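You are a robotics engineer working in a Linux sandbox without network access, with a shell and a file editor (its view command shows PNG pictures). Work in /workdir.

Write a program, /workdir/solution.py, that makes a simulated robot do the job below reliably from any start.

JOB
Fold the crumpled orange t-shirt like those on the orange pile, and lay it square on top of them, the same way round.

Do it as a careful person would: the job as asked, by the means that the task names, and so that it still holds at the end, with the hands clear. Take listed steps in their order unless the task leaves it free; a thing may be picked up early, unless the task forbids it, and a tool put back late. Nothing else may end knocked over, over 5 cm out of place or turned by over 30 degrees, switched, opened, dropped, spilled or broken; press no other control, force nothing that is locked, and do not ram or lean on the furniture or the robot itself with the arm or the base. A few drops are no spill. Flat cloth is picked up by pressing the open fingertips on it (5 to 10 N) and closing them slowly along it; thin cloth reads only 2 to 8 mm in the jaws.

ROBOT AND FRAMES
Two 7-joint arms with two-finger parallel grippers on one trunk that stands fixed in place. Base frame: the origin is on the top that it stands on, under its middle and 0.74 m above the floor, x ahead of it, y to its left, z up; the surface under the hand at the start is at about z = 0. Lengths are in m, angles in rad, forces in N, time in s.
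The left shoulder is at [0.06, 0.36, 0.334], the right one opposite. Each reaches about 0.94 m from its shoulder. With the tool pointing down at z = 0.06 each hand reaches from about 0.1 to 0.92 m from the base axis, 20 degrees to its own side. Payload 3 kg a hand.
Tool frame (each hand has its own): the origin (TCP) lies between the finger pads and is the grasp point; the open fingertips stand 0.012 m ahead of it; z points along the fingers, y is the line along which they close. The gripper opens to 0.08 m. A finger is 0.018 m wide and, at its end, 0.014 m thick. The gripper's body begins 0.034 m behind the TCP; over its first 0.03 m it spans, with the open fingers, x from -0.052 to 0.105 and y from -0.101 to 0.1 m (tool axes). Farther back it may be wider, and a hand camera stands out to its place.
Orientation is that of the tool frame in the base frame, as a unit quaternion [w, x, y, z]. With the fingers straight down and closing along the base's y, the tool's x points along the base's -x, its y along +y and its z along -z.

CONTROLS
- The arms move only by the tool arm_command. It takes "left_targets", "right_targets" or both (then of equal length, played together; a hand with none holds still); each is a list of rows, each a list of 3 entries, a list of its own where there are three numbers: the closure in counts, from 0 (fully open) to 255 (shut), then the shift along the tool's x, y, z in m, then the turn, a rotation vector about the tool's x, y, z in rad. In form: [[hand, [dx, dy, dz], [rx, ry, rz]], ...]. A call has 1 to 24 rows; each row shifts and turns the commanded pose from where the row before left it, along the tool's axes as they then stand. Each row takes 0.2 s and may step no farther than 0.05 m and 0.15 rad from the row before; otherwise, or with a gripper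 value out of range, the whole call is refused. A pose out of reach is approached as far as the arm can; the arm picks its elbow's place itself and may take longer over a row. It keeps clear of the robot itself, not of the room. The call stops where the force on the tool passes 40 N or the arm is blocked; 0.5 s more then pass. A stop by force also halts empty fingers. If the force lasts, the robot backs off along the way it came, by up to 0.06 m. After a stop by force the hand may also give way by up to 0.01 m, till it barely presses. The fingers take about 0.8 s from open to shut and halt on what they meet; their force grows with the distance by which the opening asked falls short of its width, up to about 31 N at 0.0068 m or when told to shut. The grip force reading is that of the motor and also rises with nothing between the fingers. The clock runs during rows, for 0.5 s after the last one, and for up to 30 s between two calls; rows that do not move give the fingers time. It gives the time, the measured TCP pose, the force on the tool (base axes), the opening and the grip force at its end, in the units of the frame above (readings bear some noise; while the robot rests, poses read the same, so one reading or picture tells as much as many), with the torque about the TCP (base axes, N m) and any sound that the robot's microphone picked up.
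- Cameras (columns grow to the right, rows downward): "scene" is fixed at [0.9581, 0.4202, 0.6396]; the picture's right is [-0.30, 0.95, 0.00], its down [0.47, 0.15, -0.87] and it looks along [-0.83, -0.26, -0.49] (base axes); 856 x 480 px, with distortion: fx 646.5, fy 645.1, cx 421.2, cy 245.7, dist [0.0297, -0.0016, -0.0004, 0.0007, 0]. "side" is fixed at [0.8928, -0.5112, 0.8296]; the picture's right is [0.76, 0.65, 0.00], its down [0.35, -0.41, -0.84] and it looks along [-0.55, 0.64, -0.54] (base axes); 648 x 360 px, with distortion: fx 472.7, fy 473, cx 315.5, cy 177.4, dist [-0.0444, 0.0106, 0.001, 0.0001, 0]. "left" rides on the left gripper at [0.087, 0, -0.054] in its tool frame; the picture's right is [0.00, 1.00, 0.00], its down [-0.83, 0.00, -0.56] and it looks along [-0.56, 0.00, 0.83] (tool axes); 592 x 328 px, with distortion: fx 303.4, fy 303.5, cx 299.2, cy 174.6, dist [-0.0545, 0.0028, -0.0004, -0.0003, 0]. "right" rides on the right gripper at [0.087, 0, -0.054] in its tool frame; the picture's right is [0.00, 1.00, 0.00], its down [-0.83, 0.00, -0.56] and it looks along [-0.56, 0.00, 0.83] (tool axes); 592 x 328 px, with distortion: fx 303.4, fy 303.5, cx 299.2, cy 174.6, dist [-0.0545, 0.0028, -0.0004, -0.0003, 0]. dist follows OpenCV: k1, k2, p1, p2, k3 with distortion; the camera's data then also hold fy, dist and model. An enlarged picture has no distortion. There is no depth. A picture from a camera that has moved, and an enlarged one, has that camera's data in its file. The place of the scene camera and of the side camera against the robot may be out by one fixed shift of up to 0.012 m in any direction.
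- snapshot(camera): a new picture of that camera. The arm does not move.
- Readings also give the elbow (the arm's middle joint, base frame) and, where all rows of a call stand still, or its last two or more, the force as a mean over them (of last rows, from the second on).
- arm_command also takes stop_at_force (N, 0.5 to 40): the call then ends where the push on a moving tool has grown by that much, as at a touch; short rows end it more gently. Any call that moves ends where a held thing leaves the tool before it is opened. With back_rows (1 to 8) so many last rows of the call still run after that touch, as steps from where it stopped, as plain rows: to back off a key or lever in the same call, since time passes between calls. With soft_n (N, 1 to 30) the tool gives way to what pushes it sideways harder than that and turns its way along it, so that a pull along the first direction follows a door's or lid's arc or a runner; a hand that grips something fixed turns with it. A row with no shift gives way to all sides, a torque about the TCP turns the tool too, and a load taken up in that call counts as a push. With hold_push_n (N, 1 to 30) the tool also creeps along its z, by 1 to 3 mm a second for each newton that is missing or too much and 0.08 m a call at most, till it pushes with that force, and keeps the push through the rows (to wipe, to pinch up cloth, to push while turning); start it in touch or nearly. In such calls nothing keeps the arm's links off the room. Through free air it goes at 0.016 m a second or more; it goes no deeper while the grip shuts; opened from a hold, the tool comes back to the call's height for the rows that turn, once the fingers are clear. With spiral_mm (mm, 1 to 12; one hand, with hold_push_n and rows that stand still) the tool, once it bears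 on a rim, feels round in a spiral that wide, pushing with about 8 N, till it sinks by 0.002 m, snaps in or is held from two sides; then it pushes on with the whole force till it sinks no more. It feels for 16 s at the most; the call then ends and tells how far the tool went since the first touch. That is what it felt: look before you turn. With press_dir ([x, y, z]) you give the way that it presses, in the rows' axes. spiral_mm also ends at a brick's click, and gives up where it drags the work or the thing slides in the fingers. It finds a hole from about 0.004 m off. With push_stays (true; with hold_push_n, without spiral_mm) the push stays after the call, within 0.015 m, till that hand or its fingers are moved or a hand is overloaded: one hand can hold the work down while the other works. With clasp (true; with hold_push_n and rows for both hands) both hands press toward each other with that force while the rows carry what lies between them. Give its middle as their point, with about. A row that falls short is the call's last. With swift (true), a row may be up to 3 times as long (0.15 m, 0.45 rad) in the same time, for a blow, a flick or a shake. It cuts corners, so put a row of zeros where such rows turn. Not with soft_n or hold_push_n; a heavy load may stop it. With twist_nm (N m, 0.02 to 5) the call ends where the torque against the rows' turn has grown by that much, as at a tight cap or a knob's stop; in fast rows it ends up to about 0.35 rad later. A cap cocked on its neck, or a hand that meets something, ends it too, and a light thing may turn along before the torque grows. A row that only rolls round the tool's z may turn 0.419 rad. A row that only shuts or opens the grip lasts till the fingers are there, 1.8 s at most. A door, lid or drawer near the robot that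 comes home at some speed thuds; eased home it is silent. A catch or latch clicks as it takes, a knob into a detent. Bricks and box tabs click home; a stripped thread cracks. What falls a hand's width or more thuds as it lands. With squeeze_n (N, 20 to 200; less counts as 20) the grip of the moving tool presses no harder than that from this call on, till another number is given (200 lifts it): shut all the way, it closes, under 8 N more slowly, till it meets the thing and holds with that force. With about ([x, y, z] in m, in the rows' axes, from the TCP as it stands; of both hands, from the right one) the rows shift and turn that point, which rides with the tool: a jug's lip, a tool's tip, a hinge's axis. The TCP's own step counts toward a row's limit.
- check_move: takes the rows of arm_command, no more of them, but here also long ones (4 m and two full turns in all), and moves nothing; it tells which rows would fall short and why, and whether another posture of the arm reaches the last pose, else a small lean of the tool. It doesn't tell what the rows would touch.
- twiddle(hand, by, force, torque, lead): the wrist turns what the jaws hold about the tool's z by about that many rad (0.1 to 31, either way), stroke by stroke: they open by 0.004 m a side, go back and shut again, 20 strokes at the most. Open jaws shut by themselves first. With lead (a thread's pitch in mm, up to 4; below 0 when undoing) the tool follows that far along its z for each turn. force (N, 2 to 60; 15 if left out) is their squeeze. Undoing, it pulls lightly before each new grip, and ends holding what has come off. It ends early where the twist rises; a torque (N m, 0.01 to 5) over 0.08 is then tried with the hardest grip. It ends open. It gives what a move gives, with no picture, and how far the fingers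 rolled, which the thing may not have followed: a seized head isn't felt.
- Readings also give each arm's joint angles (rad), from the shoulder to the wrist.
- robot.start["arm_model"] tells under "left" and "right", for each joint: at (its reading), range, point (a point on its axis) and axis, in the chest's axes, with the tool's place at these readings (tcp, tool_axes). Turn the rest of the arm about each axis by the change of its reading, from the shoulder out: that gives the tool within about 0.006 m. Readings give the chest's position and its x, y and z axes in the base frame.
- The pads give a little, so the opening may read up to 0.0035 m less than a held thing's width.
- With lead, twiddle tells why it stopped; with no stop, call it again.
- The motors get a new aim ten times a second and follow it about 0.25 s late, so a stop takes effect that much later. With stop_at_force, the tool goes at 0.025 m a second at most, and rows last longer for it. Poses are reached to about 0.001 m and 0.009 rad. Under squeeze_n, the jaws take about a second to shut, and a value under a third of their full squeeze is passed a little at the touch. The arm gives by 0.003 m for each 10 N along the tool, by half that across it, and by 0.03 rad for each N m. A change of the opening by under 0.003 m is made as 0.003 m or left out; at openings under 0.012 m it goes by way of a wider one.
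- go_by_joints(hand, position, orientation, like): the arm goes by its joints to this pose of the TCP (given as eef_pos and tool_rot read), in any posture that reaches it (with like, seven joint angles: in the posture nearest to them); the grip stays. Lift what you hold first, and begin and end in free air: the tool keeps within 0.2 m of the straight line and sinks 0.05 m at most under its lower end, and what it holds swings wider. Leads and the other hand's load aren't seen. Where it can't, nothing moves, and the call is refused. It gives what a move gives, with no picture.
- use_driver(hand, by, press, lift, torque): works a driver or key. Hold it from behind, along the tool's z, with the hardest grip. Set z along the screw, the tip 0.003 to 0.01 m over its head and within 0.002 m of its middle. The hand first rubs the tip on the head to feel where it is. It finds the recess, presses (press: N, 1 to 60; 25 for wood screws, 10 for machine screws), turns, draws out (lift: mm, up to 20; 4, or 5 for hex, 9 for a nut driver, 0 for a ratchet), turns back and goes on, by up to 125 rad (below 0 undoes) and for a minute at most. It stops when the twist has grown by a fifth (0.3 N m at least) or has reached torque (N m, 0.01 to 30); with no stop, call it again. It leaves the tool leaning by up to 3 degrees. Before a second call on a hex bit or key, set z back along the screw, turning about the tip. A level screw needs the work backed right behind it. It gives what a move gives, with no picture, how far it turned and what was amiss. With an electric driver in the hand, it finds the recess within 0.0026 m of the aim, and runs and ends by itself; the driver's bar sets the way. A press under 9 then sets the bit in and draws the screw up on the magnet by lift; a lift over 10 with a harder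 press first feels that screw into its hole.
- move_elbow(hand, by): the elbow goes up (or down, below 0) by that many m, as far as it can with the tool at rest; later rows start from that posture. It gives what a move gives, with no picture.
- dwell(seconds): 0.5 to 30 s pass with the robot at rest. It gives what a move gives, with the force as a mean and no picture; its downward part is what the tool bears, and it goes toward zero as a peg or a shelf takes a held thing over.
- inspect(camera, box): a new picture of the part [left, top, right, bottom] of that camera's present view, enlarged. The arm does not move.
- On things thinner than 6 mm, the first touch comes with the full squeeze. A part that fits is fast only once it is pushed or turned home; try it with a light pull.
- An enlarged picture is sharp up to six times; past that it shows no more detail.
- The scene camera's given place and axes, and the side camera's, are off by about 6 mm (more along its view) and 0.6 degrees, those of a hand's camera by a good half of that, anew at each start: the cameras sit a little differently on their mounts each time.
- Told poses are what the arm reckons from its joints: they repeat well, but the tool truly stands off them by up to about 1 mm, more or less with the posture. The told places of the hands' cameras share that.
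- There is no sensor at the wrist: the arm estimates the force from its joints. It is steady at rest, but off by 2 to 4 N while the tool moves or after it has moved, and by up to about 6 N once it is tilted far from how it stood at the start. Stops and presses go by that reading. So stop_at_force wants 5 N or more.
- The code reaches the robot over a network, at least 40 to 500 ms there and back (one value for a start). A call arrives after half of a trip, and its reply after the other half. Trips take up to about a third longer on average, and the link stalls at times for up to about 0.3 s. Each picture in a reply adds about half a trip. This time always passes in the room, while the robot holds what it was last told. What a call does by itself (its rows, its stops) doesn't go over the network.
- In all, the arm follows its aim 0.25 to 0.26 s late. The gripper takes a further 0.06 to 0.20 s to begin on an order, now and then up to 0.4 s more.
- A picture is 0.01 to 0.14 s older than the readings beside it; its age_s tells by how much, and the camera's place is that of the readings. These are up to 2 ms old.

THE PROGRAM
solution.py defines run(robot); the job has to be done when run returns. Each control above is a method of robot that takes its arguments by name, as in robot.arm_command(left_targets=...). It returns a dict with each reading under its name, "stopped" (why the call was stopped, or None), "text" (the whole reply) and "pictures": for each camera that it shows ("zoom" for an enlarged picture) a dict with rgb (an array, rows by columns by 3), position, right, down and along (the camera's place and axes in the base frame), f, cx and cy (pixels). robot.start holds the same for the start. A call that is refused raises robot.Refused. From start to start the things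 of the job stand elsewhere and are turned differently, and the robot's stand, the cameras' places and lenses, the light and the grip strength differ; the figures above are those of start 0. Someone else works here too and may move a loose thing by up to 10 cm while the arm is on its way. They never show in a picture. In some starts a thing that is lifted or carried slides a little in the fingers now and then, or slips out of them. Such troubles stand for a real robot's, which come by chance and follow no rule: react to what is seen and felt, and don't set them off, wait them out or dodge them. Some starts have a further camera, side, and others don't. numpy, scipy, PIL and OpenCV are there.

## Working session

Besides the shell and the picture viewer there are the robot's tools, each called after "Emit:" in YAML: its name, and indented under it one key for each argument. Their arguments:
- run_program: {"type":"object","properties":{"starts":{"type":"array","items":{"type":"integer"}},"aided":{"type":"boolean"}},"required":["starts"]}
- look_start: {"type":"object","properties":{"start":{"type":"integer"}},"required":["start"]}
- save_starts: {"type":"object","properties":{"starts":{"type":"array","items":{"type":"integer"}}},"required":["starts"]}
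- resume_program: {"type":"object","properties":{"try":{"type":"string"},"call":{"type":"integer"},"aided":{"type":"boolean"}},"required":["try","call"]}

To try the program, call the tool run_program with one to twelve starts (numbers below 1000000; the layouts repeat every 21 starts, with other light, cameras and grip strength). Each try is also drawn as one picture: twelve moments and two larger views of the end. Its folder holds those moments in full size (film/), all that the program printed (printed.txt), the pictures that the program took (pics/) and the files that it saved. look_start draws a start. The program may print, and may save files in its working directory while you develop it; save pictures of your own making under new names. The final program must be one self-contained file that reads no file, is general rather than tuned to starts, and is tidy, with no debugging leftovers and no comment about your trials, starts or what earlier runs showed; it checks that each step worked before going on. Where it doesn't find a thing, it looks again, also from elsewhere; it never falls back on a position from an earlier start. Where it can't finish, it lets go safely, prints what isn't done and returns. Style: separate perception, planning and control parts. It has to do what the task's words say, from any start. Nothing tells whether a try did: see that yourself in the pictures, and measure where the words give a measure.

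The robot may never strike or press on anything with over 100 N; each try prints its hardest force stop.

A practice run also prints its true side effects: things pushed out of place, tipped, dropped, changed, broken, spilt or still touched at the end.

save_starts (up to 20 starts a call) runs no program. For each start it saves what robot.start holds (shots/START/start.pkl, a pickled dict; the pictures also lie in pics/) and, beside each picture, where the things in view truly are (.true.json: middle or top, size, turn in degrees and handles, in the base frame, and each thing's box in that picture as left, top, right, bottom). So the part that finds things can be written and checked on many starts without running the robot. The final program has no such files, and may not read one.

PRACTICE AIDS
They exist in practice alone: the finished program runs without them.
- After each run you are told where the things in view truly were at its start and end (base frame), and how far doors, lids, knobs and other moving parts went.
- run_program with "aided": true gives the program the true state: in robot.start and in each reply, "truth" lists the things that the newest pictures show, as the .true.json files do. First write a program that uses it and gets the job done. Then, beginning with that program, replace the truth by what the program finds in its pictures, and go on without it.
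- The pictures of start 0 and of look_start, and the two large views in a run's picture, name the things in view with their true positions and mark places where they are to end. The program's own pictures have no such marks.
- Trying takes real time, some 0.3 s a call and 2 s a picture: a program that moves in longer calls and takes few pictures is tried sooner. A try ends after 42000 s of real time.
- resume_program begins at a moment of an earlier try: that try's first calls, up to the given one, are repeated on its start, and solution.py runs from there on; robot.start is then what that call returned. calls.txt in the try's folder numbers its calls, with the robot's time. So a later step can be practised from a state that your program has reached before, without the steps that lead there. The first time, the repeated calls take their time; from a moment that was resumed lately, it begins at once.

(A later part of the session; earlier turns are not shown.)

View /workdir/pics/o.png

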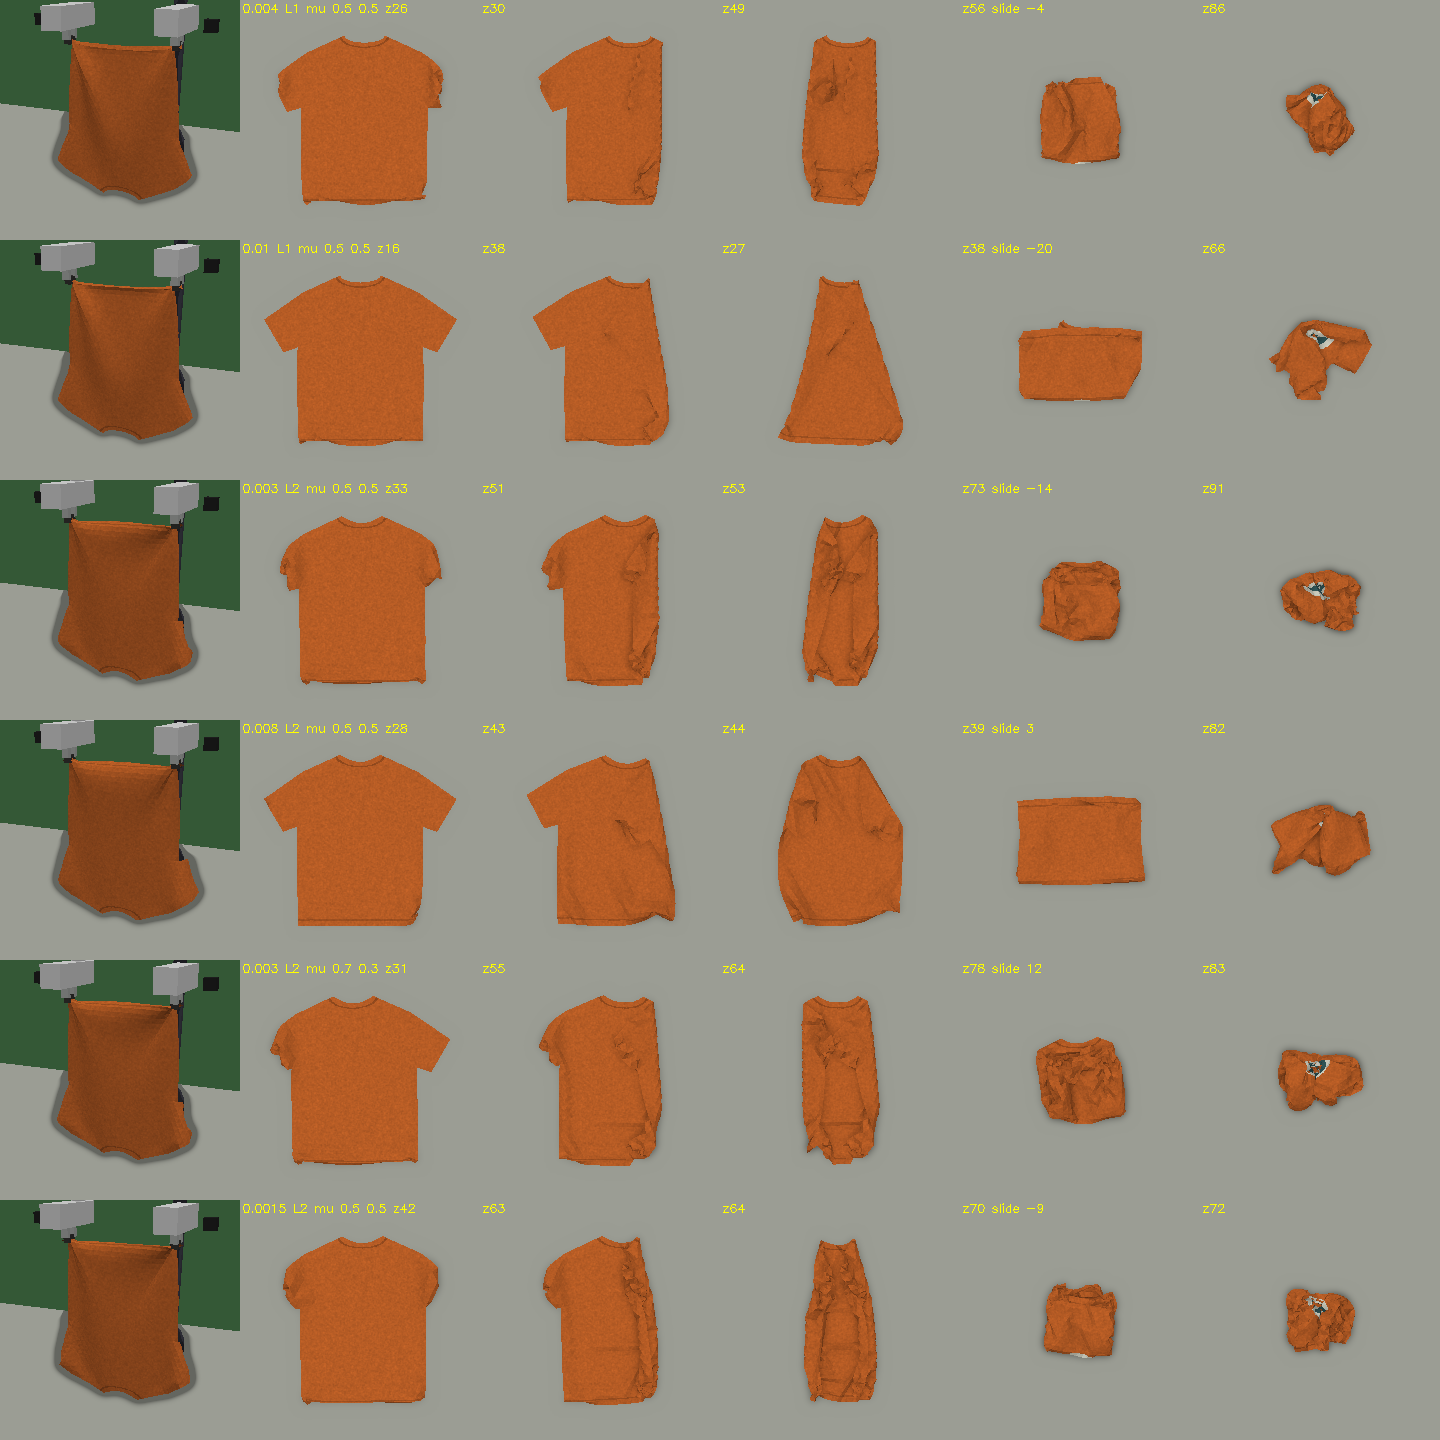

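```bash
cd /workdir; ls; ls dev src runs; wc -l src/*.py dev/*.py
```

```text
dev
local
pics
runs
shots
solution.py
src
start0
dev:
build.sh
clean.py
cloth.py
cur.py
debug.py
e1.py
e2.py
e3.py
e4.py
geo.py
h2.py
heaps
jit.py
k1.py
kin.py
lay2.py
lib0.py
mock.py
ov.py
probe8.py
runlocal.py
sheet.py
study.py
t.py
tops.py
tp.py

runs:
003_start0
004_start1
004_start10
004_start11
004_start2
004_start20
004_start3
004_start4
004_start5
004_start6
004_start7
004_start8
004_start9
005_start0
005_start14
005_start16
005_start18
005_start2
005_start9
006_start0
006_start1
006_start2
006_start20
006_start7
006_start8
007_start1
007_start11
007_start12
007_start3
007_start4
007_start9
008_start0
008_start1
008_start2
008_start20
009_start0
009_start1
009_start11
009_start12
009_start3
009_start4

src:
a_head.py
b_percept.py
c_plan.py
d_control.py
e_job.py
    78 src/a_head.py
   310 src/b_percept.py
   526 src/c_plan.py
   114 src/d_control.py
   235 src/e_job.py
  1263 dev/clean.py
   175 dev/cloth.py
  1326 dev/cur.py
    63 dev/debug.py
    16 dev/e1.py
    25 dev/e2.py
    90 dev/e3.py
    53 dev/e4.py
    28 dev/geo.py
    25 dev/h2.py
   169 dev/jit.py
    24 dev/k1.py
    58 dev/kin.py
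    13 dev/lay2.py
    55 dev/lib0.py
   223 dev/mock.py
    14 dev/ov.py
    35 dev/probe8.py
    19 dev/runlocal.py
     8 dev/sheet.py
    77 dev/study.py
    12 dev/t.py
    15 dev/tops.py
    35 dev/tp.py
  5084 total
```

```bash
cd /workdir; cat src/a_head.py src/b_percept.py
```

```text
"""Fold a crumpled t-shirt like those on its pile and lay it on top of them.

The shirt is hung up until two far corners are in the hands, then laid down again and again
by a pair of its corners until it lies flat and face down. Its sides are folded in, its hem is
folded up to the collar, and the packet is turned over onto the pile.

Parts: perception (pictures to outlines), planning (outlines to routes of the hands),
control (routes to robot calls) and the job, which looks after every step.
"""
import itertools
from dataclasses import dataclass, field

import cv2
import numpy as np
from scipy import ndimage
from scipy.spatial.transform import Rotation

SIDES = ('left', 'right')
SIGN = {'left': 1.0, 'right': -1.0}
AHEAD = np.array([1.0, 0.0])
LEFTWARD = np.array([0.0, 1.0])

# Half of the shirt's pattern: across from its middle and up from its hem, in m.
PATTERN = {'hem': (0.175, 0.0), 'armpit': (0.175, 0.275), 'cuff': (0.214, 0.263),
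           'sleeve': (0.268, 0.353), 'shoulder': (0.160, 0.428), 'neck': (0.056, 0.475),
           'neckline': (0.025, 0.456)}
LENGTH = PATTERN['neck'][1]
PRINT_CENTRE = np.array([0.0, 0.297])
PRINT_RADIUS = 0.043
PRINT_AREA = 0.0046


def unit(vector):
    return vector / max(np.linalg.norm(vector), 1e-9)


def heading(vector):
    return np.arctan2(vector[1], vector[0])


def direction(angle):
    return np.stack([np.cos(angle), np.sin(angle)], -1)


def turned(points, angle):
    """Points of the plane, turned about the origin."""
    cos, sin = np.cos(angle), np.sin(angle)
    x, y = points[..., 0], points[..., 1]
    return np.stack([cos * x - sin * y, sin * x + cos * y], -1)


def wrapped(angle):
    return (angle + np.pi) % (2 * np.pi) - np.pi


def minimise(residuals, starts, probe, rounds):
    """Damped least squares from many starts at once. Gives the results and their costs.

    residuals maps (..., n) to (..., m); probe holds a small step for each of the n unknowns.
    """
    best, count = np.array(starts, float), len(probe)
    offsets = np.vstack([np.zeros(count), np.diag(probe)])
    for _ in range(rounds):
        values = residuals(best[:, None] + offsets)
        slope = values[:, 1:] - values[:, :1]
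        curvature, gradient = slope @ slope.swapaxes(1, 2), slope @ values[:, 0, :, None]
        ridge = curvature.trace(axis1=1, axis2=2)[:, None, None] / count * np.eye(count)
        steps = [-share * np.linalg.solve(curvature + damping * ridge + 1e-12 * np.eye(count),
                                          gradient)[..., 0] * probe
                 for damping, share in ((1e-5, 1.0), (1e-5, 0.4), (0.01, 1.0), (0.3, 1.0))]
        trials = best[:, None] + np.stack([np.zeros_like(best)] + steps, 1)
        costs = (residuals(trials) ** 2).sum(-1)
        best = trials[np.arange(len(best)), costs.argmin(1)]
        if (costs.min(1) > 0.98 * costs[:, 0]).all():
            break
    return best, costs.min(1)


# ======================================================================== perception

CELL = 0.002
TABLE_ORIGIN = np.array([0.07, -0.75])
TABLE_CELLS = np.moveaxis(np.indices((400, 790)), 0, -1) * CELL + TABLE_ORIGIN
CLOTH_HEIGHT = 0.005
PILE_HEIGHT = 0.04


def signed_distance(mask):
    """Distance of each cell from the mask's edge in m, below zero inside."""
    mask = mask.astype(np.uint8)
    inside, outside = (cv2.distanceTransform(m, cv2.DIST_L2, 5) for m in (mask, 1 - mask))
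    return (np.minimum(outside, 1e3) - np.minimum(inside, 1e3) + mask - 0.5) * CELL


def pieces(mask, least):
    """The connected parts of a mask with at least so many square metres, largest first."""
    labels, _ = ndimage.label(mask)
    areas = np.bincount(labels.ravel())[1:] * CELL ** 2
    return [labels == 1 + index for index in np.argsort(-areas) if areas[index] >= least]


class Region:
    """A connected area of a level plane, given as a mask of cells."""

    def __init__(self, mask, origin=TABLE_ORIGIN):
        self.mask, self.origin = mask, origin
        self.points = np.argwhere(mask) * CELL + origin
        self.area = len(self.points) * CELL ** 2
        self.centre = self.points.mean(0)
        contours = cv2.findContours(mask.astype(np.uint8), cv2.RETR_EXTERNAL, cv2.CHAIN_APPROX_NONE)[0]
        self.outline = max(contours, key=len)[:, 0, ::-1] * CELL + origin
        self._distance = signed_distance(mask)

    def distance(self, points):
        cells = np.moveaxis((np.asarray(points) - self.origin) / CELL, -1, 0)
        flat = ndimage.map_coordinates(self._distance, cells.reshape(2, -1), order=1, mode='nearest')
        return flat.reshape(cells.shape[1:])

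    def samples(self, count):
        return self.outline[np.linspace(0, len(self.outline), count, endpoint=False).astype(int)]

    def inward(self, point, radius=0.04):
        """The way into the area from a point of its outline."""
        near = self.points[np.linalg.norm(self.points - point, axis=1) < radius]
        return unit(near.mean(0) - point)

    def farthest(self, way):
        """The point of the outline that lies farthest along a way."""
        reach = self.outline @ way
        end = self.outline[reach > reach.max() - 0.006]
        return end[np.linalg.norm(end - end.mean(0), axis=1).argmin()]

    def reach(self, point, way, band):
        """How far the area reaches from a point along a way, as a mean over a band so wide to either side."""
        along, across = turned(self.points - point, -heading(way)).T
        lanes = [abs(across - lane) < CELL for lane in np.linspace(-band, band, 7)]
        return np.median([along[lane].max(initial=0.0) for lane in lanes])

    def corner_near(self, point, spread):
        """The corner of the outline that best matches an expected one, and its bluntness (0..1)."""
        size = round(0.025 / CELL)
        disc = cv2.getStructuringElement(cv2.MORPH_ELLIPSE, (2 * size + 1, 2 * size + 1))
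        filled = cv2.filter2D(self.mask.astype(np.float32), -1, disc / disc.sum())
        blunt = 2 * filled[tuple(np.round((self.outline - self.origin) / CELL).astype(int).T)]
        best = np.argmin(blunt + 0.2 * (np.linalg.norm(self.outline - point, axis=1) / spread) ** 2)
        return self.outline[best], blunt[best]


def pattern_region():
    half = np.array(list(PATTERN.values()))
    origin = np.array([-0.6, -0.4])
    polygon = (np.vstack([half, half[::-1] * [-1, 1]]) - origin) / CELL
    mask = np.zeros((600, 640), np.uint8)
    cv2.fillPoly(mask, [np.round(polygon[:, ::-1]).astype(np.int32)], 1)
    return Region(mask > 0, origin)


SHIRT = pattern_region()


def project(picture, points):
    """Pixels of points of the base frame; those behind or far beside the camera lie outside."""
    offset = points - picture['position']
    depth = np.maximum(offset @ picture['along'], 1e-6)
    plane = np.stack([offset @ picture['right'], offset @ picture['down']], -1) / depth[..., None]
    radius2 = (plane ** 2).sum(-1, keepdims=True)
    k1, k2 = picture['dist'][:2]
    pixels = picture['f'] * plane * (1 + k1 * radius2 + k2 * radius2 ** 2) + [picture['cx'], picture['cy']]
    return np.where(radius2 < 2.0, pixels, -1e3).astype(np.float32)


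def classify(picture):
    """Masks of a hand camera's picture: orange, the print's teal, the table's grey, and clear of the fingers."""
    rgb = cv2.GaussianBlur(picture['rgb'], (0, 0), 0.7) + 2.0
    pale = (rgb.min(-1) > 0.6 * rgb.max(-1)) & (rgb.max(-1) > 50)
    rgb /= np.median(rgb[pale], axis=0) if pale.any() else 160.0
    red, green, blue = np.moveaxis(rgb, -1, 0)
    orange = (red > 1.42 * green) & (red > 1.9 * blue) & (green > 1.3 * blue) & (red > 0.22)
    teal = (blue > 1.2 * red) & (green > 1.15 * red) & (abs(blue / green - 1.08) < 0.16) & (green > 0.2)
    grey = (rgb.min(-1) > 0.85 * rgb.max(-1)) & (green > 0.4)
    rows, columns = np.indices(orange.shape)
    fingers = ((rows - picture['cy'] > 0.30 * picture['f'])
               & (abs(columns - picture['cx']) > 0.26 * picture['f']))
    return np.dstack([orange, teal, grey, ~fingers]).astype(np.float32)


class View:
    """What the hand cameras see of the table, drawn onto level planes."""
    ORANGE, TEAL, GREY, CLEAR = range(4)

    def __init__(self, pictures):
        self.cameras = [(picture, classify(picture)) for picture in pictures]

    def plane(self, height, colours):
        """Masks of some colours at a height. An edge lies midway between the cameras' edges."""
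        points = np.dstack([TABLE_CELLS, np.full(TABLE_CELLS.shape[:2], height)])
        votes = 0.0
        for picture, masks in self.cameras:
            drawn = cv2.remap(masks, project(picture, points), None, cv2.INTER_LINEAR) > 0.5
            trust = np.clip(-signed_distance(drawn[..., self.CLEAR]), 0, 0.03)
            votes += trust * np.clip([signed_distance(drawn[..., colour]) for colour in colours], -0.015, 0.015)
        return votes < 0

    def table(self):
        top = self.plane(0.0, (self.ORANGE, self.GREY)).any(0)
        top = ndimage.binary_opening(ndimage.binary_closing(top, iterations=4), iterations=8)
        return Region(ndimage.binary_fill_holes(pieces(top, least=0)[0]))

    def garments(self, height):
        """The orange things at a height, largest first, each with the teal points of its print."""
        orange, teal = self.plane(height, (self.ORANGE, self.TEAL))
        found = []
        for mask in pieces(ndimage.binary_opening(orange), least=0.006):
            hull = cv2.convexHull(np.argwhere(mask)[:, ::-1].astype(np.int32))
            inside = cv2.fillConvexPoly(np.zeros(mask.shape, np.uint8), hull, 1) > 0
            printed = ndimage.binary_opening(teal & inside)
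            mask = ndimage.binary_fill_holes(mask | inside & (signed_distance(printed) < 0.03))
            found.append((Region(mask), TABLE_CELLS[printed & (printed.sum() * CELL ** 2 > 0.0003)]))
        return found


@dataclass
class Box:
    """A rectangle of the plane: its middle, the heading of its length, its length and width."""
    centre: np.ndarray
    angle: float
    size: np.ndarray

    @classmethod
    def around(cls, points, angle, trim=0.0):
        """The rectangle at a heading round points; trim is the share that may stick out at each edge."""
        low, high = np.quantile(turned(points, -angle), [trim, 1 - trim], axis=0)
        return cls(turned((low + high) / 2, angle), angle, (high - low) / (1 - 2 * trim))

    def point(self, along, across):
        return self.centre + turned(np.array([along, across]), self.angle)

    def distance(self, points):
        excess = abs(turned(points - self.centre, -self.angle)) - self.size / 2
        return np.linalg.norm(np.maximum(excess, 0), axis=-1) + np.minimum(excess.max(-1), 0)


def square_heading(points, near):
    """The heading, within 45 degrees of a given one, of the smallest rectangle round points."""
    angle = np.radians(cv2.minAreaRect(points.astype(np.float32))[2])
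    return near + wrapped(4 * (angle - near)) / 4


def find_pile(view):
    """The pile's top, headed from the collar to the fold, and the middle of its print; or None."""
    footprint = np.any([region.mask for region, _ in view.garments(CLOTH_HEIGHT)], axis=0)
    for region, teal in view.garments(PILE_HEIGHT):
        points = TABLE_CELLS[region.mask & footprint]
        if len(teal) * CELL ** 2 < 0.001 or len(points) * CELL ** 2 < 0.03:
            continue
        box = Box.around(points, square_heading(points, heading(teal.mean(0) - points.mean(0))))
        if (abs(box.size - [LENGTH / 2, 0.22]) < 0.045).all() and region.area > 0.8 * box.size.prod():
            return box, teal.mean(0)
    return None


def find_shirt(view, pile):
    """The cloth that lies beside the pile and the teal points of its print; or None."""
    beside = pile.distance(TABLE_CELLS) > 0.03
    found = []
    for region, teal in view.garments(CLOTH_HEIGHT):
        if pile.distance(region.points).min() > 0:
            found.append((region, teal))
        else:
            found += [(Region(mask), teal[pile.distance(teal) > 0.03])
                      for mask in pieces(region.mask & beside, least=0.004)]
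    return max(found, key=lambda item: item[0].area, default=None)


def unpack(lie):
    """A lie is the pattern's pose (x, y, turn), the line along which a part is turned over (angle,
    offset), and how that part lies off its mirror image (loss into the crease, slip along it, twist).
    """
    x, y, turn, angle, offset, loss, slip, twist = np.moveaxis(lie[..., None], -2, 0)
    normal = direction(angle)
    pivot = SHIRT.centre + normal * (offset - normal @ SHIRT.centre)[..., None]
    return np.stack([x, y], -1), turn, angle, pivot, np.stack([loss, slip], -1), twist


def creased(lie, points):
    """Where points of the pattern lie on the table."""
    origin, turn, angle, pivot, shift, twist = unpack(lie)
    lower = turned(points - pivot, -angle)
    upper = np.minimum(turned(lower - shift, twist) * [-1, 1], [0, np.inf])
    return origin + turned(pivot + turned(np.where(lower[..., :1] > 0, upper, lower), angle), turn)


def layers(lie, points):
    """The points of the pattern's plane in both layers at points of the table, and how far past the crease."""
    origin, turn, angle, pivot, shift, twist = unpack(lie)
    lower = turned(points - origin, -turn)
    local = turned(lower - pivot, -angle)
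    return lower, pivot + turned(turned(local * [-1, 1], -twist) + shift, angle), local[..., 0]


def outline_errors(lie, region, count=110):
    """How far the seen outline is from the lie's, and how far the lie's sticks out of the seen one."""
    lower, upper, beyond = layers(lie, region.samples(count))
    seen = np.maximum(np.minimum(SHIRT.distance(lower), SHIRT.distance(upper)), beyond)
    return np.concatenate([seen, np.maximum(region.distance(creased(lie, SHIRT.samples(count))), 0)], -1)


def fit_lie(region, teal, creases):
    """The lie that best explains an outline and its print, from creases given as (angle, offset)."""
    def residuals(lie):
        errors = outline_errors(lie, region) / 0.006
        parts = [errors / (1 + errors ** 2) ** 0.25, (lie[..., 5:] - [0.03, 0, 0]) / [0.03, 0.02, 0.08],
                 np.minimum(lie[..., 5:6], 0) / 0.002]
        if len(teal):
            off = np.linalg.norm(creased(lie, PRINT_CENTRE[None]) - teal.mean(0), axis=-1)
            parts.append(np.maximum(off - leeway, 0) / 0.005)
        return np.concatenate(parts, -1)

    leeway = 0.01 + PRINT_RADIUS * max(1 - len(teal) * CELL ** 2 / PRINT_AREA, 0)
    starts = np.array([(0, 0, turn, *crease, 0.04, 0, 0) for crease in creases
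                       for turn in np.arange(24) * np.pi / 12])
    starts[:, :2] = region.samples(60).mean(0) - creased(starts, SHIRT.samples(60)).mean(1)
    starts = starts[np.argsort((residuals(starts) ** 2).sum(-1))[:64]]
    lies, costs = minimise(residuals, starts, np.array([1, 1, 4, 4, 1, 1, 1, 4]) * 1e-3, rounds=16)
    return lies[costs.argmin()]


@dataclass
class Corner:
    """A corner of the shirt: where it is, the way into the cloth, and the doubt (0 and up) that it can be taken."""
    point: np.ndarray
    inward: np.ndarray
    doubt: float


class Shirt:
    """The shirt as it lies: its pattern fitted to its outline, open or with one crease."""
    NO_CREASE = [(0.0, 1.0)]
    CREASES = [(angle, SHIRT.centre @ direction(angle) + offset)
               for angle in np.linspace(0, np.pi, 13) for offset in np.arange(-0.18, 0.2, 0.04)]

    def __init__(self, region, teal):
        self.region = region
        self.lie = fit_lie(region, teal, self.NO_CREASE)
        self.open = self._misfit() < 0.016
        if not self.open:
            self.lie = fit_lie(region, teal, self.CREASES)
        self.misfit = self._misfit()
        self.left = self._left_sign(teal)

    def _misfit(self):
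        return abs(outline_errors(self.lie, self.region)).mean()

    def point(self, across, up):
        return creased(self.lie, np.array([[across, up]]))[0]

    @property
    def up(self):
        return unit(self.point(0, 0.1) - self.point(0, 0))

    def unevenness(self):
        """How far the outline is off the pattern's along the hem and the neck, and half of that elsewhere."""
        samples = SHIRT.samples(200)
        weights = np.where(abs(samples[:, 0]) < 0.12, 1.0, 0.4)
        return (weights * abs(self.region.distance(creased(self.lie, samples)))).max()

    def _mixed(self, points):
        """Whether two distant parts of the pattern lie on each other at or next to these points."""
        lower, upper, _ = layers(self.lie, points)
        return ((np.maximum(SHIRT.distance(lower), SHIRT.distance(upper)) < 0.005)
                & (np.linalg.norm(lower - upper, axis=-1) > 0.11))

    def _left_sign(self, teal):
        """The sign of the pattern's across on the wearer's left; 0 where the print would be covered."""
        ring = PRINT_CENTRE + PRINT_RADIUS * direction(np.arange(12) * np.pi / 6)
        shown = len(teal) > 0
        if not shown and self._mixed(creased(self.lie, ring)).mean() > 0.5:
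            return 0
        turned_over = PRINT_CENTRE @ direction(self.lie[3]) > self.lie[4] + self.lie[5] / 2
        return 1 if shown != turned_over else -1

    def corner(self, name, sign):
        expected = self.point(*(np.array(PATTERN[name]) * [sign, 1]))
        point, blunt = self.region.corner_near(expected, spread=0.035)
        inward = self.region.inward(point)
        under_fingers = point + turned(inward * 0.025, np.array([-0.5, 0.0, 0.5]))
        doubt = (np.linalg.norm(point - expected) / 0.035) ** 2 + (max(blunt - 0.55, 0) / 0.15) ** 2
        return Corner(point, inward, doubt + 8 * self._mixed(np.vstack([expected, under_fingers])).sum())
```

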